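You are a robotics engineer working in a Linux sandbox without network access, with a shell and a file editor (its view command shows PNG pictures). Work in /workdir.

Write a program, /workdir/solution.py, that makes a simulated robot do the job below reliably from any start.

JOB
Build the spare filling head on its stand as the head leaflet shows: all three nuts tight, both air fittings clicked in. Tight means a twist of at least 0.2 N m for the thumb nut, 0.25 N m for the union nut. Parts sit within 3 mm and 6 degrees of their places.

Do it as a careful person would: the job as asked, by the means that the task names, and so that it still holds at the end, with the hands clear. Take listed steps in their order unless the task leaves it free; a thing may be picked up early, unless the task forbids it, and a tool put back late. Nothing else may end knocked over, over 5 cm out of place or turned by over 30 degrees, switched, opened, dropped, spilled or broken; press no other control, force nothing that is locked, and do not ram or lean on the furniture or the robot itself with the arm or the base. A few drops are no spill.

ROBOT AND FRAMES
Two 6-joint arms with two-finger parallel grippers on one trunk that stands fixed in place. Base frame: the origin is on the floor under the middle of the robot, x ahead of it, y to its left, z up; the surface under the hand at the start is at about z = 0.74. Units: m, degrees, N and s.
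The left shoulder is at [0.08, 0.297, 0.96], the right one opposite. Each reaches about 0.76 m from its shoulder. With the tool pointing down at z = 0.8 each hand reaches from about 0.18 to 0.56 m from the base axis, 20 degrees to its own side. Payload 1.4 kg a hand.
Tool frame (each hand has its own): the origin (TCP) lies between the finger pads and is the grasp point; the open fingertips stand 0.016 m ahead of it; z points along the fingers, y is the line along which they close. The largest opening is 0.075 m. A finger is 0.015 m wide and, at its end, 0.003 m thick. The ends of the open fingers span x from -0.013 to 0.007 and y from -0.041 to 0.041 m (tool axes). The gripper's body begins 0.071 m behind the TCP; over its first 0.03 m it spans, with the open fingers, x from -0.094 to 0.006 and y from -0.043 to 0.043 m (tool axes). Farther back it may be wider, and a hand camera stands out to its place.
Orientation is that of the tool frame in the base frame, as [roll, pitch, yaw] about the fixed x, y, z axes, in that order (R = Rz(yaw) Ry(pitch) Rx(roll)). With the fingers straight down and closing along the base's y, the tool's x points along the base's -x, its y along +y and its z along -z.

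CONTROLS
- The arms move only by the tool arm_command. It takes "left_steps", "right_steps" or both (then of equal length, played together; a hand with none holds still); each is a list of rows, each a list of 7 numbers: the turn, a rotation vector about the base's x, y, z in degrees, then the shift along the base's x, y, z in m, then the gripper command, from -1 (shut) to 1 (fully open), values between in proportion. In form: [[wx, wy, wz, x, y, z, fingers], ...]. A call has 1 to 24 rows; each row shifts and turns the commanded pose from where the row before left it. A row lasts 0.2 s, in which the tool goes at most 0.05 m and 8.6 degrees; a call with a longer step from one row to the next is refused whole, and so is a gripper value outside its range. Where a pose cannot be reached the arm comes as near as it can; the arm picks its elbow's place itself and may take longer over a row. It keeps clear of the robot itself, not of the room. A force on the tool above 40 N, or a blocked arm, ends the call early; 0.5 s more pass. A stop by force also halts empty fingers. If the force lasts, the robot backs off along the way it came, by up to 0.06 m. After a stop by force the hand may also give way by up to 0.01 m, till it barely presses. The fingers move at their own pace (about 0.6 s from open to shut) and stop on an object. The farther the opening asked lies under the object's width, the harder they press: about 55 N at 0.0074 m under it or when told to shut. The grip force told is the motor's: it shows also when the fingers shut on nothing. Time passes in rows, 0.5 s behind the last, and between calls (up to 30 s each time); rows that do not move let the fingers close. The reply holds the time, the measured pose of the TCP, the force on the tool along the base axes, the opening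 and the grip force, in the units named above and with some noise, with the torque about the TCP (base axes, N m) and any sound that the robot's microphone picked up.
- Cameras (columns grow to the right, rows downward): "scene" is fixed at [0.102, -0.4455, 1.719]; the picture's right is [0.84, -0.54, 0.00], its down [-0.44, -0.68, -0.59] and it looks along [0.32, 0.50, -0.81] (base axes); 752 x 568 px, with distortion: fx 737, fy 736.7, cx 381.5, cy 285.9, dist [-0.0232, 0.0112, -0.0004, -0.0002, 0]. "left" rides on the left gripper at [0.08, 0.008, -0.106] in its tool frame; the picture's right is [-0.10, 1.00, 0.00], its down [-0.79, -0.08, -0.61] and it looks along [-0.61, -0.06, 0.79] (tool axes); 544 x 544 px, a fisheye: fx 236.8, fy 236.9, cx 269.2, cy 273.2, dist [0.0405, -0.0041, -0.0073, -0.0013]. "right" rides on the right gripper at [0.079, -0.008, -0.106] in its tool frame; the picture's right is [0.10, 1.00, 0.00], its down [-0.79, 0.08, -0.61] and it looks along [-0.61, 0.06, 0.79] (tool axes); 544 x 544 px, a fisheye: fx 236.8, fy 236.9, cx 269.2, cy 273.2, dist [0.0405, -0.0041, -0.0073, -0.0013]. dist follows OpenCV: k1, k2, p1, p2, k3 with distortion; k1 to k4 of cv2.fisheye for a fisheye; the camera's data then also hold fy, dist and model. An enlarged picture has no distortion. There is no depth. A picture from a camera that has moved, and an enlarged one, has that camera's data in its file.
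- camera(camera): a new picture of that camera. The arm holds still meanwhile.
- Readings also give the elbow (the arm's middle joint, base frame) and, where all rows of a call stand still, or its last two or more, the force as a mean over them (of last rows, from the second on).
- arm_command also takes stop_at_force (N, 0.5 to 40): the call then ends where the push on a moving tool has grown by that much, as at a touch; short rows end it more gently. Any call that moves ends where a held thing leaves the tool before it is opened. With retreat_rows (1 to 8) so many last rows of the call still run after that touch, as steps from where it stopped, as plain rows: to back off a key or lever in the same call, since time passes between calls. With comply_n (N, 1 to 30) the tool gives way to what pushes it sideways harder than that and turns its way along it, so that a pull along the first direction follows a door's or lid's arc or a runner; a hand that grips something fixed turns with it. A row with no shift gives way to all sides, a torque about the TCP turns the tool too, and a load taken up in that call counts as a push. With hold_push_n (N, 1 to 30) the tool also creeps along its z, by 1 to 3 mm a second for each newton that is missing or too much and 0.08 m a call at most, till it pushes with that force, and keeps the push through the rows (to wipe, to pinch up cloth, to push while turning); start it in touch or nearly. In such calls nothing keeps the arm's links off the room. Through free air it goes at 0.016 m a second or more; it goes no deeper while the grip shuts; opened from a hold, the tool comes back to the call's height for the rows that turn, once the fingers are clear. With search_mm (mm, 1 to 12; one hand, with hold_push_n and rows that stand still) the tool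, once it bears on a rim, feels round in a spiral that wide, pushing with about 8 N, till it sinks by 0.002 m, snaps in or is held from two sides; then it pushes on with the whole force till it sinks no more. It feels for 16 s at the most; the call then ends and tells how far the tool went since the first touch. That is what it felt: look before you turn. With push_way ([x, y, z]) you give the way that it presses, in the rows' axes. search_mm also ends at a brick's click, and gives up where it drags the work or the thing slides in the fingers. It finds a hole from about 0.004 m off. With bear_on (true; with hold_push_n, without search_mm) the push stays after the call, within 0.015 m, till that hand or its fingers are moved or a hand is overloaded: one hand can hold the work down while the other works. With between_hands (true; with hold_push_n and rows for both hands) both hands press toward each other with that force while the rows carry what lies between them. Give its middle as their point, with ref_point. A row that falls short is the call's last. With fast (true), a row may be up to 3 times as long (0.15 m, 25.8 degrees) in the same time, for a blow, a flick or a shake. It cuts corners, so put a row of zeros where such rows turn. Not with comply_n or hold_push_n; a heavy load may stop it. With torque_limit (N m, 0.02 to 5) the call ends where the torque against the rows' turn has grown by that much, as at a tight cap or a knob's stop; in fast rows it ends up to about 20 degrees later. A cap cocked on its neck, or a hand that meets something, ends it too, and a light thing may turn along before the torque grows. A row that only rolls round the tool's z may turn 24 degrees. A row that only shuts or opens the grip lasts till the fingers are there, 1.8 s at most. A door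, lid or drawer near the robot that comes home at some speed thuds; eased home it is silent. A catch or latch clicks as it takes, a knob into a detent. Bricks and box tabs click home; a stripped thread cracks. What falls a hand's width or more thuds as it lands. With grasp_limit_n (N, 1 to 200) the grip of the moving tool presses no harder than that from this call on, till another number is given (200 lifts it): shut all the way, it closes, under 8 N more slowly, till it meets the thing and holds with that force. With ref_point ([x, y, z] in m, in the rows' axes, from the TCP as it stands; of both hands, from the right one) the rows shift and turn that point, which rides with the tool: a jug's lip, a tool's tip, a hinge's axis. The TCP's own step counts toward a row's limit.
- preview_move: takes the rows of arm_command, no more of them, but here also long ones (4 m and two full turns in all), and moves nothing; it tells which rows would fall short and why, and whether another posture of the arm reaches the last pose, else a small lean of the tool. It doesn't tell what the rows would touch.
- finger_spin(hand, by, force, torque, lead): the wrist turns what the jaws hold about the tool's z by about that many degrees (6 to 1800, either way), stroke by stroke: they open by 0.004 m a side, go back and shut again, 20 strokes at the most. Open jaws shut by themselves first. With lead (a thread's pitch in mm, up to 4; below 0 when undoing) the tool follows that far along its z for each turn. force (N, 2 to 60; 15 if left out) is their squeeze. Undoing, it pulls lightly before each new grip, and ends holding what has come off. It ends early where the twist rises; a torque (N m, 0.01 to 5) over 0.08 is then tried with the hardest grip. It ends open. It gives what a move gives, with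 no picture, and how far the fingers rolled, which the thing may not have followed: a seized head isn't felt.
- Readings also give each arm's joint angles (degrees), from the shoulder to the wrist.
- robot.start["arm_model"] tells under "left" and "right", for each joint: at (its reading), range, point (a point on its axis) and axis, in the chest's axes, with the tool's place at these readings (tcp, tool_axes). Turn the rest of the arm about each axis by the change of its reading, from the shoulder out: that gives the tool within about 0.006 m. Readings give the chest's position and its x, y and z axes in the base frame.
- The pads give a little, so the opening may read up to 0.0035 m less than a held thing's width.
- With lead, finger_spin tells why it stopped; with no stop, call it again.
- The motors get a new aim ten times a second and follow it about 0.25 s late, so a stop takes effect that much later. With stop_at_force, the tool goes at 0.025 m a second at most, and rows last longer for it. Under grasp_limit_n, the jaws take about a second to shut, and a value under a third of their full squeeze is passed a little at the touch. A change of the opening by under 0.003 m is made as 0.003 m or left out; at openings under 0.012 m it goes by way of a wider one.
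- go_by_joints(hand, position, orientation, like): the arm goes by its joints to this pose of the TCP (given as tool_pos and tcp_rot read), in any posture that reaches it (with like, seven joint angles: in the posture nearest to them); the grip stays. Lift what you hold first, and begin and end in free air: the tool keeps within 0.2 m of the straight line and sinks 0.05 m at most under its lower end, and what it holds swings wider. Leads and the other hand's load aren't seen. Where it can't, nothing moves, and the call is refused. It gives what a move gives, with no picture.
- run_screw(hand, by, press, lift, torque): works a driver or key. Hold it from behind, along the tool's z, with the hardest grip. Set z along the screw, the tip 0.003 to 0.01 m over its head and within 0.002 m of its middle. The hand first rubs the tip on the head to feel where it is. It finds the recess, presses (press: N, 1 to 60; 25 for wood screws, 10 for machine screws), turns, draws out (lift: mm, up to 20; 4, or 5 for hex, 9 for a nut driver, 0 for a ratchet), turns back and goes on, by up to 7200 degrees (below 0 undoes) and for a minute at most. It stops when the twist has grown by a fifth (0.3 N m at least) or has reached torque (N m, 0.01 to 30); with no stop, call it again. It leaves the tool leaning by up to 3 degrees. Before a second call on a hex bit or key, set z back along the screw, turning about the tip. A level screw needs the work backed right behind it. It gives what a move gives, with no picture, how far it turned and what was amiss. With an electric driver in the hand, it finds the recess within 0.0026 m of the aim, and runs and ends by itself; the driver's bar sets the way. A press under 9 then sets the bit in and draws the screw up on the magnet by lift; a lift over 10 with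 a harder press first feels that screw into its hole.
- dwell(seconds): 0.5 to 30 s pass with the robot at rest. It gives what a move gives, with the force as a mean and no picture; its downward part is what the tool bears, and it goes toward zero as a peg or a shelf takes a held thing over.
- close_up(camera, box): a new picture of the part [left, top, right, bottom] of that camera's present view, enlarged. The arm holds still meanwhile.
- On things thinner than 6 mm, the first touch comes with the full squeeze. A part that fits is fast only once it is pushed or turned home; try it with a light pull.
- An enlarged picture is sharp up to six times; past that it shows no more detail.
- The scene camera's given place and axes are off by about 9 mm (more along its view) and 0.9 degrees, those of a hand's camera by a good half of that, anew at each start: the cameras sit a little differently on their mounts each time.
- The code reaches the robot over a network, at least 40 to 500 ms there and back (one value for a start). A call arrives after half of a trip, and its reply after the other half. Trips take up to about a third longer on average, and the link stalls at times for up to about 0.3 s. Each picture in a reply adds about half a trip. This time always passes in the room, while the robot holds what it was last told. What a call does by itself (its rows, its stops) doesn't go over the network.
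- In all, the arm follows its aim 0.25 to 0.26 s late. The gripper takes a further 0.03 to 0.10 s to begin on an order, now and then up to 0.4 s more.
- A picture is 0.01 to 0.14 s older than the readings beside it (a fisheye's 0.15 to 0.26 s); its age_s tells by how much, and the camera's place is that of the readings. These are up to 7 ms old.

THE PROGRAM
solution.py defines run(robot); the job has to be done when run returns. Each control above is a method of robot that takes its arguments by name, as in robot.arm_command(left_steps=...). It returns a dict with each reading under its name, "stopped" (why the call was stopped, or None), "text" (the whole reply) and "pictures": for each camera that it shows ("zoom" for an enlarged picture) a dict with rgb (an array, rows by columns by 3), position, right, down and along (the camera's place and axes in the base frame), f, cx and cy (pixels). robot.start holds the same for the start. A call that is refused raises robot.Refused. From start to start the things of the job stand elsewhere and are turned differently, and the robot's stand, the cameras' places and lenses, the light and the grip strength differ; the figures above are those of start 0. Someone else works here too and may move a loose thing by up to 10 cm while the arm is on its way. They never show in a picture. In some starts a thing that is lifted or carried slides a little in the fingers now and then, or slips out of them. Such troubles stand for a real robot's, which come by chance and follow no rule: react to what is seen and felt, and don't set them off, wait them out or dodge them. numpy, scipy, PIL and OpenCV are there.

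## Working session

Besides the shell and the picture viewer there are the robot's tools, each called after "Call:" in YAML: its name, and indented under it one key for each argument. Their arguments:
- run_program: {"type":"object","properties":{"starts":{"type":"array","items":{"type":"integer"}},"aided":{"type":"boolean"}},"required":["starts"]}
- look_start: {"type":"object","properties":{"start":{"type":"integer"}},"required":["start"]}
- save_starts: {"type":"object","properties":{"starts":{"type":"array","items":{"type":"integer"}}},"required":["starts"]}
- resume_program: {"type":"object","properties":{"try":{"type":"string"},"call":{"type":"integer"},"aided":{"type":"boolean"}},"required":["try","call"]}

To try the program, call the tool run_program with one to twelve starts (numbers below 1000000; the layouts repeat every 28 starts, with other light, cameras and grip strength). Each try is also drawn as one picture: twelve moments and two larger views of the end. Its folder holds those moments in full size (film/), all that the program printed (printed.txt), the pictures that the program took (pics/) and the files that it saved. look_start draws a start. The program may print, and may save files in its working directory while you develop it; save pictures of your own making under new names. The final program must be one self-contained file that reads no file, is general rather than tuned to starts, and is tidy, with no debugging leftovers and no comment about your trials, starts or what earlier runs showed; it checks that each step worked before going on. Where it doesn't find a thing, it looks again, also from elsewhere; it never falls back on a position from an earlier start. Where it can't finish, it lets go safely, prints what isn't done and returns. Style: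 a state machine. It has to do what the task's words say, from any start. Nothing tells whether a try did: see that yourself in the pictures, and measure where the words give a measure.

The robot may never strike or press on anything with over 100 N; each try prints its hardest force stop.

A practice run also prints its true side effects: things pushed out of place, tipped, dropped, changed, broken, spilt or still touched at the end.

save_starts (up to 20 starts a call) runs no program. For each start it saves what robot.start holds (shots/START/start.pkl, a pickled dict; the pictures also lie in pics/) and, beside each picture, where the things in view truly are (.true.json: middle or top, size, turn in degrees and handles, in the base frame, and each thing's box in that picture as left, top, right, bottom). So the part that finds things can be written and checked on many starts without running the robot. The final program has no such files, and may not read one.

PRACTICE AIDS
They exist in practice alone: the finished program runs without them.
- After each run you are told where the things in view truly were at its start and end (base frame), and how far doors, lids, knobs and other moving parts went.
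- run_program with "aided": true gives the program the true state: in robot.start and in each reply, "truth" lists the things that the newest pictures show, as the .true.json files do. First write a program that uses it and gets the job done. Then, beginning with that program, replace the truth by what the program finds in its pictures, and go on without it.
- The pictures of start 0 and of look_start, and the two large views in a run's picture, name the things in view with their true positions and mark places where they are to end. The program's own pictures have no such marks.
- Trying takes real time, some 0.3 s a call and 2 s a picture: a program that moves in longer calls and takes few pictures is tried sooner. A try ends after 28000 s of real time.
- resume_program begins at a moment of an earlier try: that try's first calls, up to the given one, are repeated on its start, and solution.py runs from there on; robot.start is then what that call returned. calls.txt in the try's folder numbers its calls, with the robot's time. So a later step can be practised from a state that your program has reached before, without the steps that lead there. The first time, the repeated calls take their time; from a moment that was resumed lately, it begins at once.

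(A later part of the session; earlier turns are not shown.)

```bash
cd /workdir && ls && wc -l src/*.py dev/*.py && cat src/a_geom.py src/b_shapes.py
```

```text
dev
pics
runs
shots
solution.py
src
start0
   197 src/a_geom.py
   282 src/b_shapes.py
    76 src/c_models.py
    73 src/c_robot.py
   245 src/d_view.py
    91 src/e_calib.py
   210 src/f_arm.py
   137 src/g_parts.py
   110 src/h_sight.py
   244 src/j_plan.py
   367 src/k_job.py
    19 dev/an_arm.py
    54 dev/ba.py
    13 dev/exp1.py
     6 dev/exp2.py
    27 dev/exp3.py
    44 dev/exp_head.py
    11 dev/exp_survey.py
    17 dev/fake.py
    51 dev/fit_all.py
    14 dev/fit_board.py
    59 dev/fit_fing.py
    43 dev/fit_parts.py
    23 dev/fit_parts0.py
    29 dev/fit_stand.py
    26 dev/fit_stand2.py
    27 dev/kin0.py
    17 dev/lay.py
    21 dev/leaf.py
    49 dev/lib.py
    26 dev/plot.py
    22 dev/sim_plan.py
    37 dev/spy.py
   114 dev/spy_job.py
     6 dev/sv.py
     9 dev/t.py
  2796 total
import dataclasses
import enum
import functools
import itertools
import math

import cv2
import numpy as np
from scipy import ndimage
from scipy.spatial import ConvexHull
from scipy.spatial.transform import Rotation

MM = 0.001
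DEG = math.pi / 180
EX, EY, EZ = np.eye(3)
HANDS = ("left", "right")
OPEN = 75 * MM


# --------------------------------------------------------------------------
# Poses (4 x 4 matrices)
# --------------------------------------------------------------------------

def unit(v):
    v = np.asarray(v, float)
    return v / np.maximum(np.linalg.norm(v, axis=-1, keepdims=True), 1e-12)


def norm(v):
    return float(np.linalg.norm(v))


def wrap(angle, period=2 * math.pi):
    return (angle + period / 2) % period - period / 2


def rot(vector):
    return cv2.Rodrigues(np.asarray(vector, float))[0]


def rotvec(matrix):
    return Rotation.from_matrix(matrix).as_rotvec()


def pose(position=(0, 0, 0), rotation=None):
    T = np.eye(4)
    T[:3, 3] = position
    if rotation is not None:
        T[:3, :3] = rotation
    return T


def hinge(axis, angle, position=(0, 0, 0)):
    """The pose at a position, turned about the axis of this number; many angles give a stack."""
    T = np.tile(pose(position), (*np.shape(angle), 1, 1))
    i, j = (axis + 1) % 3, (axis + 2) % 3
    T[..., i, i] = T[..., j, j] = np.cos(angle)
    T[..., j, i], T[..., i, j] = np.sin(angle), -np.sin(angle)
    return T


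def inv(T):
    return pose(-T[:3, :3].T @ T[:3, 3], T[:3, :3].T)


def apply(T, points):
    return np.asarray(points) @ T[:3, :3].T + T[:3, 3]


def apply_each(poses, points):
    return points @ poses[:, :3, :3].transpose(0, 2, 1) + poses[:, None, :3, 3]


def shifted(T, vector):
    return pose(vector) @ T


def turned(T, vector, about):
    R = rot(vector)
    return pose(about + R @ (T[:3, 3] - about), R @ T[:3, :3])


def between(A, B, share):
    turn = rotvec(B[:3, :3] @ A[:3, :3].T)
    return pose(A[:3, 3] + share * (B[:3, 3] - A[:3, 3]), rot(share * turn) @ A[:3, :3])


def gap(A, B):
    """Shift and turn, in base axes, that lead from pose A to pose B."""
    return B[:3, 3] - A[:3, 3], rotvec(B[:3, :3] @ A[:3, :3].T)


def swing(a, b):
    """The smallest turn, as a rotation vector, that lays direction a on b."""
    axis = np.cross(a, b)
    if norm(axis) < 1e-9:
        axis = np.cross(a, EX if abs(a[0]) < 0.9 else EY) * 1e-9
    return unit(axis) * math.atan2(norm(axis), np.dot(a, b))


def heading(angle):
    return np.array([math.cos(angle), math.sin(angle), 0.0])


def leaning(turn, tilt):
    """The tool's axes with the fingers leaning from straight down toward a heading."""
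    return rot(EZ * turn) @ rot(EY * (math.pi - tilt))


def bearing(v):
    return math.atan2(v[1], v[0])


# --------------------------------------------------------------------------
# Arm kinematics
# --------------------------------------------------------------------------

class Chain:
    """Closed-form kinematics of one arm.

    The angles are swivel, shoulder, elbow, wrist pitch, wrist yaw and roll,
    in radians; all are zero with the upper arm upright and the tool ahead.
    """
    SHOULDER, UPPER, FORE = 0.020, 0.264, (0.245, 0.060)
    WRIST, HAND, OFF_AXIS = 0.074, 0.1663, 0.044
    TOOL = pose((HAND, 0, -OFF_AXIS), [[0, 0, 1], [0, 1, 0], [-1, 0, 0]])
    MOTORS = [0, 1, 3, 4, 5, 6]
    MIDDLE = np.array([0, 0, 90, 0, 90, 0])

    def __init__(self, start, hand):
        model = start["arm_model"][hand]
        side = -1 if hand == "left" else 1
        self.sign = np.array([side, 1, 1, 1, -side, side])
        self.foot = np.array([*model["point"][0][:2], round(start["chest position"][2], 2)])
        ends = self.angles(np.array(model["range"]).T)
        self.low, self.high = ends.min(0), ends.max(0)

    def angles(self, reading):
        return (np.asarray(reading)[..., self.MOTORS] - self.MIDDLE) * self.sign * DEG

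    def frames(self, q):
        """Poses of the upper arm, the forearm, the wrist and the tool, for one posture or a stack."""
        upper = hinge(2, q[..., 0], self.foot) @ hinge(1, q[..., 1], EX * self.SHOULDER)
        fore = upper @ hinge(1, q[..., 2], EZ * self.UPPER)
        wrist = fore @ hinge(1, q[..., 3], (self.FORE[0], 0, self.FORE[1]))
        return upper, fore, wrist, wrist @ hinge(2, q[..., 4], EX * self.WRIST) @ hinge(0, q[..., 5]) @ self.TOOL

    def tool(self, q):
        return self.frames(q)[-1]

    def links(self, q):
        """Tool pose, a point on each joint's axis, and the axes."""
        upper, fore, wrist, T = self.frames(q)
        middle = apply(wrist, EX * self.WRIST)
        points = np.array([self.foot, upper[:3, 3], fore[:3, 3], wrist[:3, 3], middle, middle])
        return T, points, np.array([EZ, upper[:3, 1], upper[:3, 1], upper[:3, 1], wrist[:3, 2], T[:3, 2]])

    def jacobian(self, q):
        T, points, axes = self.links(q)
        return np.vstack([np.cross(axes, T[:3, 3] - points).T, axes.T])

    def room(self, q):
        """The angle left to the joints' ends and to a straight elbow."""
        bend = q[..., 2] + math.atan2(*self.FORE)
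        return np.minimum(np.minimum(q - self.low, self.high - q).min(-1), bend - 12 * DEG)

    def solve(self, T):
        """Angles for one pose or a stack of poses; out of reach the elbow is all but straight."""
        T = np.asarray(T)
        x, y, z, p = (T[..., :3, i] for i in range(4))
        w = p - z * self.HAND - x * self.OFF_AXIS - self.foot
        swivel = np.arctan2(w[..., 1], w[..., 0])
        c, s = np.cos(swivel), np.sin(swivel)
        yaw = np.arcsin(np.clip(c * z[..., 1] - s * z[..., 0], -1, 1))
        slope = np.arctan2(-z[..., 2], c * z[..., 0] + s * z[..., 1])
        up = np.stack([c * np.sin(slope), s * np.sin(slope), np.cos(slope)], -1)
        roll = np.arctan2((y * up).sum(-1), -(x * up).sum(-1))
        out = np.hypot(w[..., 0], w[..., 1]) - self.SHOULDER - self.WRIST * np.cos(slope)
        rise = w[..., 2] + self.WRIST * np.sin(slope)
        fore = math.hypot(*self.FORE)
        cosine = (out ** 2 + rise ** 2 - self.UPPER ** 2 - fore ** 2) / (2 * self.UPPER * fore)
        bend = np.arccos(np.clip(cosine, -1, math.cos(11 * DEG)))
        shoulder = np.arctan2(out, rise) - np.arctan2(fore * np.sin(bend), self.UPPER + fore * np.cos(bend))
        elbow = bend - math.atan2(*self.FORE)
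        return np.stack([swivel, shoulder, elbow, slope - shoulder - elbow, yaw, roll], -1)

    def read(self, reply, hand):
        """Best estimate of the angles from a reply's joint, tool and elbow readings."""
        q = self.angles(reply[hand + "_joint angles"])
        R = Rotation.from_euler("xyz", reply[hand + "_tcp_rot"], degrees=True).as_matrix()
        T, points, axes = self.links(q)
        elbow = np.cross(axes, points[2] - points).T * [1, 1, 0, 0, 0, 0]
        A = np.vstack([self.jacobian(q), elbow, np.eye(6)])
        b = np.concatenate([*gap(T, pose(reply[hand + "_tool_pos"], R)),
                            reply[hand + "_elbow"] - points[2], np.zeros(6)])
        weight = 1 / np.repeat([0.1 * MM, 0.05 * DEG, 0.3 * MM, 0.04 * DEG], [3, 3, 3, 6])
        return q + np.linalg.lstsq(A * weight[:, None], b * weight, rcond=None)[0]


# --------------------------------------------------------------------------
# Solids: their edges, where rays meet them, and how far points are from them
# --------------------------------------------------------------------------

def line_samples(a, b, step):
    count = max(1, round(norm(b - a) / step))
    share = (np.arange(count)[:, None] + 0.5) / count
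    return np.hstack([a + share * (b - a), np.tile(unit(b - a), (count, 1))])


def circle_samples(centre, radius, step):
    angle = np.linspace(0, 2 * math.pi, max(8, round(2 * math.pi * radius / step)), endpoint=False)
    c, s, zero = np.cos(angle), np.sin(angle), 0 * angle
    return np.hstack([centre + radius * np.stack([c, s, zero], 1), np.stack([-s, c, zero], 1)])


def rectangle(length, width, corner=0.0, at=(0, 0)):
    points = []
    for k, (sx, sy) in enumerate([(1, 1), (-1, 1), (-1, -1), (1, -1)]):
        for angle in (k + np.linspace(0, 1, 3 if corner else 1)) * math.pi / 2:
            points.append([at[0] + sx * (length / 2 - corner) + corner * math.cos(angle),
                           at[1] + sy * (width / 2 - corner) + corner * math.sin(angle)])
    return np.array(points)


def outside_by(outline, xy):
    """How far points lie outside a convex, anticlockwise outline."""
    along = unit(np.roll(outline, -1, 0) - outline)
    outward = np.stack([along[:, 1], -along[:, 0]], 1)
    return (xy @ outward.T - (outline * outward).sum(1)).max(-1)


class Lathe:
    """A turned solid. Rows are (radius, height[, paint from here on]) in mm, up the outside."""

    def __init__(self, rows, at=(0, 0)):
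        self.at = np.array([*at, 0]) * MM
        self.profile = np.array([row[:2] for row in rows], float) * MM
        self.paints = list(itertools.accumulate(rows, lambda paint, row: (row + (paint,))[2], initial=0))[1:]
        radius = self.profile[:, 0].max()
        self.low = self.at + [-radius, -radius, self.profile[:, 1].min()]
        self.high = self.at + [radius, radius, self.profile[:, 1].max()]

    def faces(self):
        return zip(self.profile, np.roll(self.profile, -1, 0), self.paints)

    def creases(self, step):
        return [circle_samples(self.at + EZ * z, r, step) for r, z in self.profile if r > 0]

    def outlines(self, eye, step):
        eye = eye - self.at
        found = []
        for (r0, z0), (r1, z1), _ in self.faces():
            if z1 - z0 > step / 2:
                cosine = (r0 + (r1 - r0) / (z1 - z0) * (eye[2] - z0)) / (norm(eye[:2]) + 1e-9)
                for side in (-1, 1) if abs(cosine) < 1 else ():
                    way = heading(bearing(eye) + side * math.acos(cosine))
                    found.append(line_samples(self.at + way * r0 + EZ * z0, self.at + way * r1 + EZ * z1, step))
        return found

    def hits(self, eye, rays):
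        ox, oy, oz = eye - self.at
        dx, dy, dz = rays.T
        flat, toward, off = dx * dx + dy * dy, ox * dx + oy * dy, ox * ox + oy * oy
        for (r0, z0), (r1, z1), paint in self.faces():
            if z0 == z1:
                t = (z0 - oz) / dz
                square = off + t * (2 * toward + t * flat)
                yield t, (square - r0 * r0) * (square - r1 * r1) <= 0, paint
            elif r0 + r1 > 0:
                slope = (r1 - r0) / (z1 - z0)
                r = r0 + slope * (oz - z0)
                a, b = flat - (slope * dz) ** 2 + 1e-12, toward - r * slope * dz
                square = b * b - a * (off - r * r)
                t = (-b - np.sign(z1 - z0) * np.sqrt(np.abs(square))) / a
                z = oz + t * dz
                yield t, (square > 0) & ((z - z0) * (z - z1) <= 0), paint

    def distance(self, points):
        p = points - self.at
        radius, z = np.hypot(p[:, 0], p[:, 1]), p[:, 2]
        nearest = np.full(len(p), np.inf)
        for (r0, z0), (r1, z1), _ in self.faces():
            if z1 > z0:
                aside = radius - np.interp(z, [z0, z1], [r0, r1])
                nearest = np.minimum(nearest, corner_distance(aside, np.maximum(z0 - z, z - z1)))
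        return nearest


class Slab:
    """An upright prism, in mm, with convex windows and round bores (x, y, radius) through it."""

    def __init__(self, outline, bottom, top, paint, windows=(), bores=()):
        self.outline, self.paint = outline * MM, paint
        self.windows = [window * MM for window in windows]
        self.bores = np.array(bores, float).reshape(-1, 3) * MM
        self.low = np.append(self.outline.min(0), bottom * MM)
        self.high = np.append(self.outline.max(0), top * MM)
        loops = [self.outline] + self.windows
        self.walls = np.vstack(loops), np.vstack([np.roll(loop, -1, 0) for loop in loops])

    def creases(self, step):
        found = []
        for z in {self.low[2], self.high[2]}:
            found += [line_samples(np.append(a, z), np.append(b, z), step) for a, b in zip(*self.walls)
                      if norm(b - a) > step / 2]
            found += [circle_samples(np.array([x, y, z]), r, step) for x, y, r in self.bores]
        return found

    def outlines(self, eye, step):
        if self.high[2] - self.low[2] < step:
            return []
        to = self.outline - eye[:2]
        ahead = to.mean(0)
        angle = np.arctan2(to @ [-ahead[1], ahead[0]], to @ ahead)
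        corners = self.outline if len(to) == 4 else self.outline[[angle.argmin(), angle.argmax()]]
        return [line_samples(np.append(c, self.low[2]), np.append(c, self.high[2]), step) for c in corners]

    def hits(self, eye, rays):
        t = ((self.high[2] if eye[2] > self.low[2] else self.low[2]) - eye[2]) / rays[:, 2]
        xy = eye[:2] + t[:, None] * rays[:, :2]
        yield t, self.aside(xy) <= 0, self.paint
        a, along = self.walls[0] - eye[:2], self.walls[1] - self.walls[0]
        cross = rays[:, :1] * along[:, 1] - rays[:, 1:2] * along[:, 0] + 1e-15
        t = (a[:, 0] * along[:, 1] - a[:, 1] * along[:, 0]) / cross
        share = (a[:, 0] * rays[:, 1:2] - a[:, 1] * rays[:, :1]) / cross
        z = eye[2] + t * rays[:, 2:]
        t = np.where((t > 0) & (abs(share - 0.5) <= 0.5) & (z > self.low[2]) & (z < self.high[2]), t, np.inf).min(1)
        yield t, np.isfinite(t), self.paint
        flat = (rays[:, :2] ** 2).sum(1) + 1e-12
        for x, y, r in self.bores:
            off = eye[:2] - (x, y)
            toward = rays[:, :2] @ off
            square = toward ** 2 - flat * (off @ off - r * r)
            t = (np.sqrt(np.abs(square)) - toward) / flat
            z = eye[2] + t * rays[:, 2]
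            yield t, (square > 0) & (z > self.low[2]) & (z < self.high[2]), self.paint

    def aside(self, xy):
        far = outside_by(self.outline, xy)
        for window in self.windows:
            far = np.maximum(far, -outside_by(window, xy))
        for x, y, r in self.bores:
            far = np.maximum(far, r - np.hypot(xy[:, 0] - x, xy[:, 1] - y))
        return far

    def distance(self, points):
        z = points[:, 2]
        return corner_distance(self.aside(points[:, :2]), np.maximum(self.low[2] - z, z - self.high[2]))


class Hull:
    """The convex hull of some points, in mm. It hides and obstructs but offers no edges."""

    def __init__(self, points, paint):
        self.points, self.paint = np.array(points, float) * MM, paint
        self.planes = np.unique(ConvexHull(self.points).equations.round(7), axis=0)
        self.low, self.high = self.points.min(0), self.points.max(0)

    def creases(self, step):
        return []

    def outlines(self, eye, step):
        return []

    def hits(self, eye, rays):
        rate = rays @ self.planes[:, :3].T + 1e-15
        t = -(self.planes[:, :3] @ eye + self.planes[:, 3]) / rate
        enter = np.where(rate < 0, t, -np.inf).max(1)
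        yield enter, enter < np.where(rate > 0, t, np.inf).min(1), self.paint

    def distance(self, points):
        return (points @ self.planes[:, :3].T + self.planes[:, 3]).max(1)


class Wire:
    """Lines through points, in mm. They offer edges but neither hide nor obstruct."""

    def __init__(self, *lines):
        self.lines = [np.array(line, float) * MM for line in lines]
        self.low, self.high = np.vstack(self.lines).min(0), np.vstack(self.lines).max(0)

    def creases(self, step):
        return [line_samples(a, b, step) for line in self.lines for a, b in itertools.pairwise(line)]

    def outlines(self, eye, step):
        return []

    def hits(self, eye, rays):
        return []

    def distance(self, points):
        return np.full(len(points), np.inf)


def corner_distance(a, b):
    return np.hypot(np.maximum(a, 0), np.maximum(b, 0)) + np.minimum(np.maximum(a, b), 0)


class Shape:
    """A union of solids."""

    def __init__(self, *solids):
        self.solids = solids
        self.low = np.min([solid.low for solid in solids], 0)
        self.high = np.max([solid.high for solid in solids], 0)
        self.middle, self.radius = (self.low + self.high) / 2, norm(self.high - self.low) / 2
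        self.corners = np.array(list(itertools.product(*zip(self.low, self.high))))

    @functools.lru_cache(maxsize=200)
    def creases(self, step):
        return np.vstack([np.zeros((0, 6))] + [row for solid in self.solids for row in solid.creases(step)])

    def edges(self, eye, step):
        """Rows of a point and a direction along the creases and the outline seen from eye."""
        return np.vstack([self.creases(step)] + [row for solid in self.solids for row in solid.outlines(eye, step)])

    def cast(self, eye, rays):
        """For unit rays from eye: the distance to the surface, and its paint."""
        depth, paints = np.full(len(rays), np.inf), np.zeros(len(rays), int)
        for solid in self.solids:
            to = (solid.low + solid.high) / 2 - eye
            near = np.flatnonzero(to @ to - np.maximum(rays @ to, 0) ** 2 <= norm(solid.high - solid.low) ** 2 / 4)
            if len(near):
                for t, met, paint in solid.hits(eye, rays[near] + 1e-12):
                    met = met & (t > 0) & (t < depth[near])
                    depth[near[met]], paints[near[met]] = t[met], paint
        return depth, paints

    def distance(self, points):
        return np.min([solid.distance(points) for solid in self.solids], 0)


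class Body:
    """A shape at a pose."""

    def __init__(self, shape, T):
        self.shape, self.T = shape, T

    @property
    def middle(self):
        return apply(self.T, self.shape.middle)

    def cast(self, eye, rays):
        return self.shape.cast(apply(inv(self.T), eye), rays @ self.T[:3, :3])

    def distance(self, points):
        return self.shape.distance(apply(inv(self.T), points))


def clearance(centres, radii, bodies, enough):
    """For each row of balls, how far it keeps from the bodies, up to enough."""
    flat, radii = centres.reshape(-1, 3), np.tile(radii, len(centres))
    far, reach, (x, y, z) = np.full(len(flat), enough), radii + enough, flat.T.copy()
    for body in bodies:
        corners = apply(body.T, body.shape.corners)
        middle, half = body.middle, np.ptp(corners, axis=0) / 2
        near = np.flatnonzero(abs(x - middle[0]) < half[0] + reach)
        near = near[(abs(y[near] - middle[1]) < half[1] + reach[near]) & (z[near] - middle[2] < half[2] + reach[near])]
        if len(near):
            far[near] = np.minimum(far[near], body.distance(flat[near]) - radii[near])
    return far.reshape(len(centres), -1).min(1)


def cast(bodies, eye, rays):
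    """For unit rays from eye: distance, paint and index of the first body met."""
    depth, paints, which = np.full(len(rays), np.inf), np.zeros(len(rays), int), np.full(len(rays), -1)
    for index, body in enumerate(bodies):
        to = body.middle - eye
        near = np.flatnonzero(to @ to - np.maximum(rays @ to, 0) ** 2 <= body.shape.radius ** 2)
        if len(near):
            t, paint = body.cast(eye, rays[near])
            first = t < depth[near]
            depth[near[first]], paints[near[first]], which[near[first]] = t[first], paint[first], index
    return depth, paints, which


def in_sight(points, eye, bodies):
    distance = np.linalg.norm(points - eye, axis=1)
    return cast(bodies, eye, (points - eye) / distance[:, None])[0] > distance - 0.3 * MM
```

```bash
cd /workdir && cat src/c_models.py src/c_robot.py
```

```text
# --------------------------------------------------------------------------
# The bench and the parts (mm). World axes: the origin is on the table under
# the middle of the stand, x runs along it to the valve's end, z is up.
# --------------------------------------------------------------------------

NOTHING, BEIGE, GREY, SLATE, STEEL, LIGHT, WHITE, BLACK, NAVY, BLUE, RED, OCHRE, YELLOW, BROWN, DARK, PRINT = range(16)
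POST_X, VALVE_X, WINDOW_X, EYE_X = 115, 35, -36, -80
PLATE_TOP = 100


def rod(radius, bottom, top, paint, at=(0, 0)):
    return Lathe([(0, bottom, paint), (radius, bottom), (radius, top), (0, top)], at)


def ring(inner, outer, height, paint):
    return Lathe([(inner, 0, paint), (outer, 0), (outer, height), (inner, height)])


def box(xs, ys, zs):
    return list(itertools.product(xs, ys, zs))


def fitting(spigot, collar, paint):
    return Shape(Lathe([(0, 0, STEEL), (spigot - 1, 0), (spigot, 1), (spigot, 9), (collar, 9), (collar, 13.5),
                        (collar - 0.7, 13.5, paint), (collar - 0.7, 28.5, SLATE), (collar - 0.6, 31),
                        (2, 31, DARK), (2, 20), (0, 20)]))


TABLE = Shape(Slab(np.array([[1300, 430], [-428, 430], [-428, -269.5], [1300, -269.5]]), 0, 0, BEIGE))
STAND = Shape(Slab(rectangle(279.5, 100, 8), 0, 8, GREY),
              Slab(rectangle(93.5, 68, 4, (VALVE_X, 0)), 8, 13, BLACK, [rectangle(81.7, 56, 0, (VALVE_X, 0))]),
              Slab(rectangle(70, 16, 0, (-59.6, -35.6)), 8.2, 8.2, YELLOW),
              *[rod(4.5, 8, 10.5, STEEL, (x, y)) for x in (-128, 128) for y in (-38, 38)])
POST = Shape(Lathe([(0, 8, STEEL), (14.2, 8), (14.2, 12), (9.9, 12), (9.9, 78), (3.95, 78), (3.95, 113),
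                    (2.8, 114.2), (0, 114.2)]))
HOLDER = Shape(Slab(rectangle(130, 240, 6), 0, 22, SLATE, [rectangle(33, 29, 0, (30, 0))],
                    [(-35, 85, 11.2), (35, 85, 9), (-35, -85, 6.3), (35, -85, 4.3), (-40, 0, 3.3)]))
REST = Shape(*[Slab(rectangle(7, 60, 0, (x, 0)), 0, 8, LIGHT) for x in (-12, 12)], Slab(rectangle(17, 10), 0, 4, LIGHT))
LEAFLET_EDGES = Shape(Wire([(-210.5, 0, 2), (210.5, 0, 2), (210.5, 151, 263), (-210.5, 151, 263), (-210.5, 0, 2)]))
LEAFLET = Shape(Hull(box((-211, 211), (0, 6), (0,)) + box((-211, 211), (152, 156), (263,)), PRINT),
                Hull(box((-211, 211), (2, 200), (0, 2)), PRINT))
SURROUNDINGS = Shape(Hull(box((-428, 1300), (-269.5, 430), (-300, 0)), NOTHING),
                     Hull(box((-1400, -470), (-38, 450), (-700, 1300)), NOTHING),
                     Hull(box((560, 1000), (-200, 420), (0, 120)), NOTHING),
                     Hull(box((-1400, 1400), (428, 500), (-700, 1300)), NOTHING))

BUFFER = Shape(ring(4.5, 11, 12, BLACK))
DISH = Shape(Slab(rectangle(80, 54, 5), 0, 18, NAVY, [rectangle(76.4, 50.4, 3.2)]),
             Hull(box((-38.2, 38.2), (-25.2, 25.2), (0, 2)), NAVY))
PLATE = Shape(Slab(rectangle(260, 60, 5), 0, 10, LIGHT, [rectangle(33, 29, 0, (WINDOW_X, 0))],
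                   [(POST_X, 0, 4.5), (-POST_X, 0, 4.5), (EYE_X, 0, 6.3), (VALVE_X, 0, 24.9)]),
              *[rod(2.3, 10, 16.7, STEEL, (VALVE_X + x, 0)) for x in (-32, 32)])
THUMB_NUT = Shape(Lathe([(4.2, 0, OCHRE), (7.5, 0), (7.5, 7.4), (12.9, 7.4), (12.9, 19.9), (4.2, 19.9, DARK)]))
VALVE_BODY = Shape(Lathe([(11.3, 0, STEEL), (23, 0), (24.4, 1.5), (24.4, 54.5), (28, 54.5), (28, 58.3), (24.4, 58.3),
                          (24.4, 78.8), (21, 78.8, DARK), (21, 4), (11.3, 4)]),
                   *[Slab(rectangle(14, 22.2, 0, (side * 31.4, 0)), 54.5, 62.5, STEEL, [], [(side * 32.2, 0, 3)])
                     for side in (-1, 1)])
LINER = Shape(Lathe([(6, 0, WHITE), (9, 0), (10.5, 2), (10.5, 16), (19, 16), (20.4, 18), (20.4, 103),
                     (15, 103, LIGHT), (15, 30), (6, 20)]))
STEM = Shape(Lathe([(0, 0, STEEL), (7.7, 0), (8.7, 1), (8.7, 26), (5, 26), (5, 56.2), (14.2, 56.2), (14.2, 59.6),
                    (5, 59.6), (5, 96.8), (3.8, 98), (0, 98)]))
GASKET = Shape(ring(21, 24.4, 5, RED))
SPRING = Shape(ring(10.4, 12.4, 25.5, STEEL))
CYLINDER = Shape(Lathe([(0, 10, LIGHT), (21, 10), (21, 0), (24.5, 0), (24.5, 14), (20, 14), (20, 22, NAVY),
                        (20, 34, LIGHT), (20, 48), (4.3, 48), (4.3, 38), (0, 38)]))
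UNION_NUT = Shape(Lathe([(25, 0, STEEL), (29.2, 0), (29.2, 30.7), (28.6, 33.8), (20.5, 33.8), (20.5, 30.5),
                         (25, 30.5)]))
PHOTO_EYE = Shape(Lathe([(0, 0, STEEL), (5, 0), (5.9, 1), (5.9, 20), (8.3, 20), (8.3, 23.7), (7.35, 23.7, YELLOW),
                         (7.35, 43.8), (5.5, 45.9), (0, 45.9)]))
CAP_GRIPPER = Shape(Slab(rectangle(42, 38), 58.8, 63.3, LIGHT), Slab(rectangle(31.8, 27.8), 22, 58.8, LIGHT),
                    Slab(rectangle(31.8, 27.8), 63.3, 80, LIGHT, [], [(0, 0, 3.3)]),
                    *[Slab(rectangle(10.7, 22, 0, (x, 0)), 0, 22, BROWN) for x in (-9.7, 9.7)])
BLACK_FITTING = fitting(2.9, 7, BLACK)
BLUE_FITTING = fitting(3.9, 8, BLUE)


# --------------------------------------------------------------------------
# The robot's own shape (tool axes, mm)
# --------------------------------------------------------------------------

def finger_section(z):
    """At height z: the finger's far edge in x, and its thickness."""
    heights = [-72, -58, -44, -30, -11, 12, 16]
    return np.interp(z, heights, [-95, -95, -63, -48, -30, -9.5, -5.5]), np.interp(z, heights, [30, 30, 21, 15.5, 7.6, 3.5, 3])


def finger_shape(side):
    def rim(z):
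        far, thick = finger_section(z)
        return box((far - 1.2, 7.5), (-0.3 * side, (thick + 1) * side), (z + 1.2 * (z > 15),))
    return Shape(*[Hull(sum(map(rim, heights), []), DARK) for heights in ((16, -11), (-11, -44), (-44, -58, -72))])


def finger_balls():
    """Points on a finger, each with the distance that it should keep."""
    points = []
    for z in (16, 11, 5, -2, -11, -21, -32, -45, -58):
        far, thick = finger_section(z)
        for x in np.linspace(far, 6, 2 + int((6 - far) / (11 - z / 5))):
            points += [(x, y, z, 2.5 - z / 30) for y in np.linspace(0, thick, 2 + int(thick / 16))]
    return np.array(points) * MM


def balls(radius, a, b=None):
    """Rows of a centre and a radius that fill the way from a to b."""
    count = 1 if b is None else 2 + int(norm(np.subtract(a, b)) / radius)
    return np.hstack([np.linspace(a, a if b is None else b, count), np.full((count, 1), radius)]) * MM


FINGERS = {side: finger_shape(side) for side in (1, -1)}
FINGER_LINES = ([(6, 0.2, 15.7), (6, 2.2, 15.7)], [(5.5, 3.15, 14), (5.5, 7.55, -11), (5.5, 22.8, -48)],
                [(5, 0.1, 16), (-4, 0.1, 16)], [(-9.2, 0.1, 12), (-18.2, 0.1, 1.4), (-47.5, 2.2, -30)])
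FINGER_EDGES = {side: Shape(Wire(*[np.array(line) * (1, side, 1) for line in FINGER_LINES])) for side in (1, -1)}
FINGER_BALLS = finger_balls()
PAD = np.array([0, 0, 11.5]) * MM
PALM = Shape(Hull(box((-97, 8), (-47, 47), (-70, -98)), DARK), rod(32, -200, -98, DARK, (-44, 0)))
CAMERA = Shape(Hull(box((-16, 76), (-14, 14), (-116, -132)), DARK), Hull(box((70, 108), (-24, 24), (-102, -140)), DARK))
UPPER_ARM = Shape(Hull(box((-42, 42), (-48, 48), (-45, 305)), LIGHT))
FOREARM = Shape(Hull(box((-35, 35), (-42, 42), (-35, 35)) + box((20, 80), (-42, 42), (25, 95)), DARK),
                Hull(box((60, 282), (-42, 42), (25, 95)), LIGHT))
WRIST = Shape(Hull(box((0, 108), (-40, 40), (-36, 104)), DARK))
HAND_BALLS = np.vstack([balls(14, (x, -34, -84), (x, 34, -84)) for x in (-84, -64, -44, -24, -4)]
                       + [balls(31, (-44, 0, -110), (-44, 0, -185)), balls(18, (-82, 0, -105)),
                          balls(10, (0, 0, -125), (70, 0, -123)), balls(17, (89, -9, -121), (89, 9, -121))])
TRUNK = Shape(Hull(box((-60, 160), (-460, 460), (835, 890)), DARK), *[rod(48, 890, 1000, DARK, (65, y)) for y in (-298, 298)])
LINK_BALLS = [balls(48, (0, 0, 200), (0, 0, 264)), balls(42, (40, 0, 55), (245, 0, 60)), balls(38, (74, 0, 0), (74, 0, 72))]


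def arm_bodies(frames, opening, with_camera=True):
    """The bodies of an arm with these link frames, as they hide things in pictures."""
    T = frames[-1]
    fingers = [Body(shape, T @ pose(EY * side * opening / 2)) for side, shape in FINGERS.items()]
    links = [Body(shape, frame) for shape, frame in zip((UPPER_ARM, FOREARM, WRIST, PALM), frames)]
    return fingers + links + [Body(CAMERA, T)] * with_camera


def both_fingers(opening):
    one = FINGER_BALLS + [0, opening / 2, 0, 0]
    return np.vstack([one, one * [1, -1, 1, 1]])


def arm_balls(frames, opening, load=()):
    """Centres and radii of balls that hold an arm and its margins, for stacks of link frames."""
    hand = np.vstack([both_fingers(opening), HAND_BALLS + [0, 0, 0, 4 * MM], *load])
    groups = [link + [0, 0, 0, 10 * MM] for link in LINK_BALLS] + [hand]
    return (np.concatenate([apply_each(frame, group[:, :3]) for frame, group in zip(frames, groups)], 1),
            np.concatenate([group[:, 3] for group in groups]))
```

```bash
cd /workdir && cat src/d_view.py
```

```text
# --------------------------------------------------------------------------
# Pictures, and the fitting of edges to them
# --------------------------------------------------------------------------

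class Lens:
    """Maps between camera axes (right, down, along) and pixels."""

    def __init__(self, picture):
        self.focus = np.array([picture["f"], picture.get("fy", picture["f"])])
        self.centre = np.array([picture["cx"], picture["cy"]])
        self.size = np.array(picture["rgb"].shape[1::-1])
        self.fisheye = picture.get("model") == "fisheye"
        self.dist = np.array(picture.get("dist", np.zeros(5)))

    def bend(self, flat):
        square = (flat ** 2).sum(-1, keepdims=True) + 1e-18
        k = self.dist
        if self.fisheye:
            angle = np.arctan(np.sqrt(square))
            return flat * angle * np.polyval([*k[::-1], 1], angle ** 2) / np.sqrt(square)
        skew = 2 * flat * (flat @ k[[3, 2]])[..., None] + square * k[[3, 2]]
        return flat * np.polyval([k[4], k[1], k[0], 1], square) + skew

    def pixels(self, points):
        return self.bend(points[..., :2] / np.maximum(points[..., 2:], 1e-4)) * self.focus + self.centre

    def rays(self, pixels):
        bent = (np.asarray(pixels, float) - self.centre) / self.focus
        if self.fisheye:
            angles = np.linspace(0, 1.3, 200)
            radius = np.linalg.norm(bent, axis=-1, keepdims=True) + 1e-12
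            radii = angles * np.polyval([*self.dist[::-1], 1], angles ** 2)
            flat = bent / radius * np.tan(np.interp(radius, radii, angles))
        else:
            flat = bent
            for _ in range(4 if self.dist.any() else 0):
                flat = flat + bent - self.bend(flat)
        return unit(np.concatenate([flat, np.ones_like(flat[..., :1])], -1))

    def covers(self, pixels, margin=2):
        inside = ((pixels >= margin) & (pixels <= self.size - 1 - margin)).all(-1)
        if self.fisheye:
            inside &= np.linalg.norm(pixels - self.size / 2, axis=-1) < self.size[0] / 2 - margin - 6
        return inside


class View:
    """A picture with the best estimate T of its camera's pose."""
    TONE = np.log(np.arange(256, dtype=np.float32) + 25)

    def __init__(self, picture):
        self.rgb, self.lens = picture["rgb"], Lens(picture)
        axes = np.array([picture["right"], picture["down"], picture["along"]]).T
        self.told = pose(picture["position"], Rotation.from_matrix(axes).as_matrix())
        self.T = self.told
        self.screens = []

    @property
    def eye(self):
        return self.T[:3, 3]

    def pixels(self, points):
        return self.lens.pixels((points - self.eye) @ self.T[:3, :3])

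    def rays(self, pixels):
        return self.lens.rays(pixels) @ self.T[:3, :3].T

    def on_level(self, pixels, z):
        rays = self.rays(pixels)
        return self.eye + rays * (z - self.eye[2]) / np.minimum(rays[..., 2:], -1e-3)

    def pixel_size(self, point):
        return norm(point - self.eye) / self.lens.focus[0]

    def tone(self):
        return cv2.GaussianBlur(self.TONE[self.rgb], (0, 0), 0.7)

    def edges(self, body, others=(), spacing=4):
        """The visible edge samples of a body, in its own axes."""
        step = 2 ** (round(2 * math.log2(spacing * self.pixel_size(body.middle))) / 2)
        samples = body.shape.edges(apply(inv(body.T), self.eye), step)
        samples = samples[self.lens.covers(self.pixels(apply(body.T, samples[:, :3])))]
        screens = [body] + [b for b in [*others, *self.screens] if b is not body]
        return samples[in_sight(apply(body.T, samples[:, :3]), self.eye, screens)]

    def draw(self, T, samples):
        """Points, pixels and pixel normals of edge samples of a body at pose T."""
        points = apply(T, samples[:, :3])
        pixels = self.pixels(points)
        along = unit(self.pixels(points + 1e-5 * samples[:, 3:] @ T[:3, :3].T) - pixels)
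        return points, pixels, along[:, ::-1] * [1, -1]

    def contrast(self, pixels, normals, reach):
        """Strength of the edges met along each normal, at offsets of -reach to reach pixels."""
        offsets = np.arange(-reach - 1, reach + 2)[None, :, None]
        line = pixels[:, None] + offsets * normals[:, None]
        aside = 1.3 * normals[:, None, ::-1] * [1, -1]
        left, right = sample(self.tone, line + aside), sample(self.tone, line - aside)
        mean = (left + right + sample(self.tone, line)) / 3
        across = np.linalg.norm(mean[:, 2:] - mean[:, :-2], axis=-1) / 2
        return np.maximum(across - np.linalg.norm(left - right, axis=-1)[:, 1:-1] / 4, 0)

    def nearest_edges(self, pixels, normals, reach):
        """Offset along each normal to the likeliest edge, and a weight from 0 to 1."""
        span = math.ceil(reach) + 1
        strength = self.contrast(pixels, normals, span)
        before, here, after = strength[:, :-2], strength[:, 1:-1], strength[:, 2:]
        offsets = np.arange(1 - span, span) + 0.5 * (after - before) / np.maximum(2 * here - before - after, 1e-6)
        merit = here / (here + 0.05) * np.exp(-np.minimum(offsets / reach, 9) ** 2)
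        merit *= (here >= before) & (here > after) & (here > 0.012)
        best = np.arange(len(pixels)), merit.argmax(1)
        found = (merit[best] > 0) & self.lens.covers(pixels)
        return offsets[best] * found, here[best] ** 2 / (here[best] ** 2 + 0.03 ** 2) * found

    def grain(self, shrink):
        """Edge direction at each pixel of the shrunk picture, as a doubled angle."""
        tone = cv2.resize(self.tone, None, fx=1 / shrink, fy=1 / shrink, interpolation=cv2.INTER_AREA)
        gx, gy = (cv2.Scharr(tone, cv2.CV_32F, *order, scale=1 / 32) for order in ((1, 0), (0, 1)))
        xx, yy, xy = (cv2.transform(a * b, np.ones((1, 3))) for a, b in ((gx, gx), (gy, gy), (gx, gy)))
        energy = xx + yy
        scale = 0.7 * energy + 0.3 * cv2.dilate(energy, np.ones((3, 3))) + 0.03 ** 2
        return np.dstack([(xx - yy) / scale, 2 * xy / scale])


def sample(image, pixels):
    """Interpolated values at an array of rows of pixels."""
    return cv2.remap(image, pixels.astype(np.float32), None, cv2.INTER_LINEAR, borderMode=cv2.BORDER_REPLICATE)


def doubled(normals):
    x, y = normals[..., 0], normals[..., 1]
    return np.stack([x * x - y * y, 2 * x * y], -1)


def slide(image, pixels, values, reach):
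    """Sum of values times the image under them, for every shift of the pixels up to reach."""
    spots = np.rint(pixels).astype(int)
    low, high = spots.min(0), spots.max(0)
    stencil = np.zeros((*(high - low + 1)[::-1], values.shape[1]), np.float32)
    np.add.at(stencil, tuple((spots - low).T[::-1]), values)
    move = np.float32([[1, 0, reach - low[0]], [0, 1, reach - low[1]]])
    area = cv2.warpAffine(image, move, tuple(map(int, high - low + 1 + 2 * reach)), flags=cv2.INTER_NEAREST)
    return cv2.matchTemplate(area, stencil, cv2.TM_CCORR)


def pixel_rates(view, points, about):
    """Change of the points' pixels with a twist (a shift, and a turn about a point)."""
    here = view.pixels(points)
    rate = np.stack([view.pixels(points + 1e-5 * axis) - here for axis in np.eye(3)], 2) / 1e-5
    return np.concatenate([rate, np.cross((points - about)[:, None], rate)], 2)


def motion(twist, about):
    return shifted(turned(np.eye(4), twist[3:], about), twist[:3])


def twists(shifts=(), turns=()):
    """One twist a row, from lists of shifts and turns."""
    return np.array([[*s, 0, 0, 0] for s in shifts] + [[0, 0, 0, *t] for t in turns], float)


class Match:
    """Finds the rigid motion M of some bodies that lays their edges on those in some views."""

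    def __init__(self, views, bodies, others=(), about=None, spacing=5):
        self.views, self.bodies, self.others, self.spacing = views, bodies, others, spacing
        self.about = bodies[0].middle if about is None else about
        self.twist, self.score, self.support, self.information = np.zeros(6), 0.0, 0.0, np.zeros((6, 6))
        self.collect()

    @property
    def M(self):
        return motion(self.twist, self.about)

    def collect(self):
        now = [Body(body.shape, self.M @ body.T) for body in self.bodies]
        around = now + [body for body in self.others if body not in self.bodies]
        self.samples = []
        for view in self.views:
            rows = [(view.edges(body, around, self.spacing), was.T) for body, was in zip(now, self.bodies)]
            rows = np.vstack([np.hstack([apply(T, s[:, :3]), s[:, 3:] @ T[:3, :3].T]) for s, T in rows])
            if len(rows) >= 8:
                self.samples.append((view, rows))
        self.count = sum(len(rows) for _, rows in self.samples)

    def search(self, ranges, grain=3.0):
        """Tries a grid of motions within the ranges (one twist a row) and takes the best."""
        if not self.samples:
            return self
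        drawn = [(view, *view.draw(self.M, rows[::len(rows) // 400 + 1])) for view, rows in self.samples]
        rates = [pixel_rates(view, points, self.about + self.twist[:3]) @ ranges.T for view, points, _, _ in drawn]
        spans = np.array([np.sqrt((rate ** 2).sum(1).mean(0)) for rate in rates])
        counts = np.maximum(spans.max(0) / grain, 0.5)
        counts = np.ceil(counts * min(1, (4000 / np.prod(2 * counts + 1)) ** (1 / len(counts)))).astype(int)
        grid = np.stack(np.meshgrid(*[np.linspace(-1, 1, 2 * n + 1) for n in counts]), -1).reshape(-1, len(counts))
        total = -0.03 * (grid ** 2).mean(1)
        for (view, _, pixels, normals), rate, span in zip(drawn, rates, spans):
            shrink = max(1, round((span / counts).max() / 1.7))
            field = cv2.GaussianBlur(view.grain(shrink), (0, 0), 0.7)
            tried = pixels + (grid @ rate.reshape(-1, len(counts)).T).reshape(len(grid), -1, 2)
            found = sample(field, (tried + 0.5) / shrink - 0.5).reshape(len(grid), -1)
            total = total + found @ doubled(normals).ravel() / sum(len(row[2]) for row in drawn)
        self.twist = self.twist + grid[total.argmax()] @ ranges
        self.score = total.max()
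        self.collect()
        return self

    def refine(self, spread, reaches=(5, 3, 2, 1.5)):
        """Least squares from here, the motion being expected within spread (one twist a row)."""
        for reach in reaches if self.samples else ():
            rates, misses, weights = [], [], []
            for view, rows in self.samples:
                points, pixels, normals = view.draw(self.M, rows)
                noise = math.hypot(1, 0.25 * MM / view.pixel_size(points.mean(0)))
                miss, weight = view.nearest_edges(pixels, normals, reach * math.sqrt(noise))
                rate = pixel_rates(view, points, self.about + self.twist[:3])
                rates.append(np.einsum("ni,nij->nj", normals, rate) / noise)
                misses.append(miss / noise)
                weights.append(weight)
            rates, misses, weights = np.vstack(rates), np.concatenate(misses), np.concatenate(weights)
            wanted, A = misses + rates @ self.twist, rates @ spread.T
            for scale in (reach / 2, reach / 3, reach / 4):
                trust = weights / (1 + ((wanted - rates @ self.twist) / scale) ** 2)
                normal = (A.T * trust) @ A + np.eye(len(spread))
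                self.twist = np.linalg.solve(normal, (A.T * trust) @ wanted) @ spread
            self.information = (rates.T * trust) @ rates
            self.support = float(np.mean(weights * (abs(wanted - rates @ self.twist) < 0.7)))
        return self

    def fit(self, spread):
        """Searches the ways within spread that show most in the views, then refines."""
        if not self.samples:
            return self
        drawn = [(view, *view.draw(self.M, rows)) for view, rows in self.samples]
        A = np.vstack([np.einsum("ni,nij->nj", normals, pixel_rates(view, points, self.about))
                       for view, points, _, normals in drawn]) @ spread.T
        _, sizes, ways = np.linalg.svd(A / math.sqrt(len(A)), full_matrices=False)
        if sizes[0] > 1.5:
            self.search(3 * ways[:3] @ spread, grain=2.0)
        if sizes[0] > 5:
            self.search((ways * np.minimum(3, max(4, sizes[0] / 2) / sizes)[:, None])[:4] @ spread, grain=1.5)
        return self.refine(2 * spread, (5, 4, 3, 2, 1.5))
```

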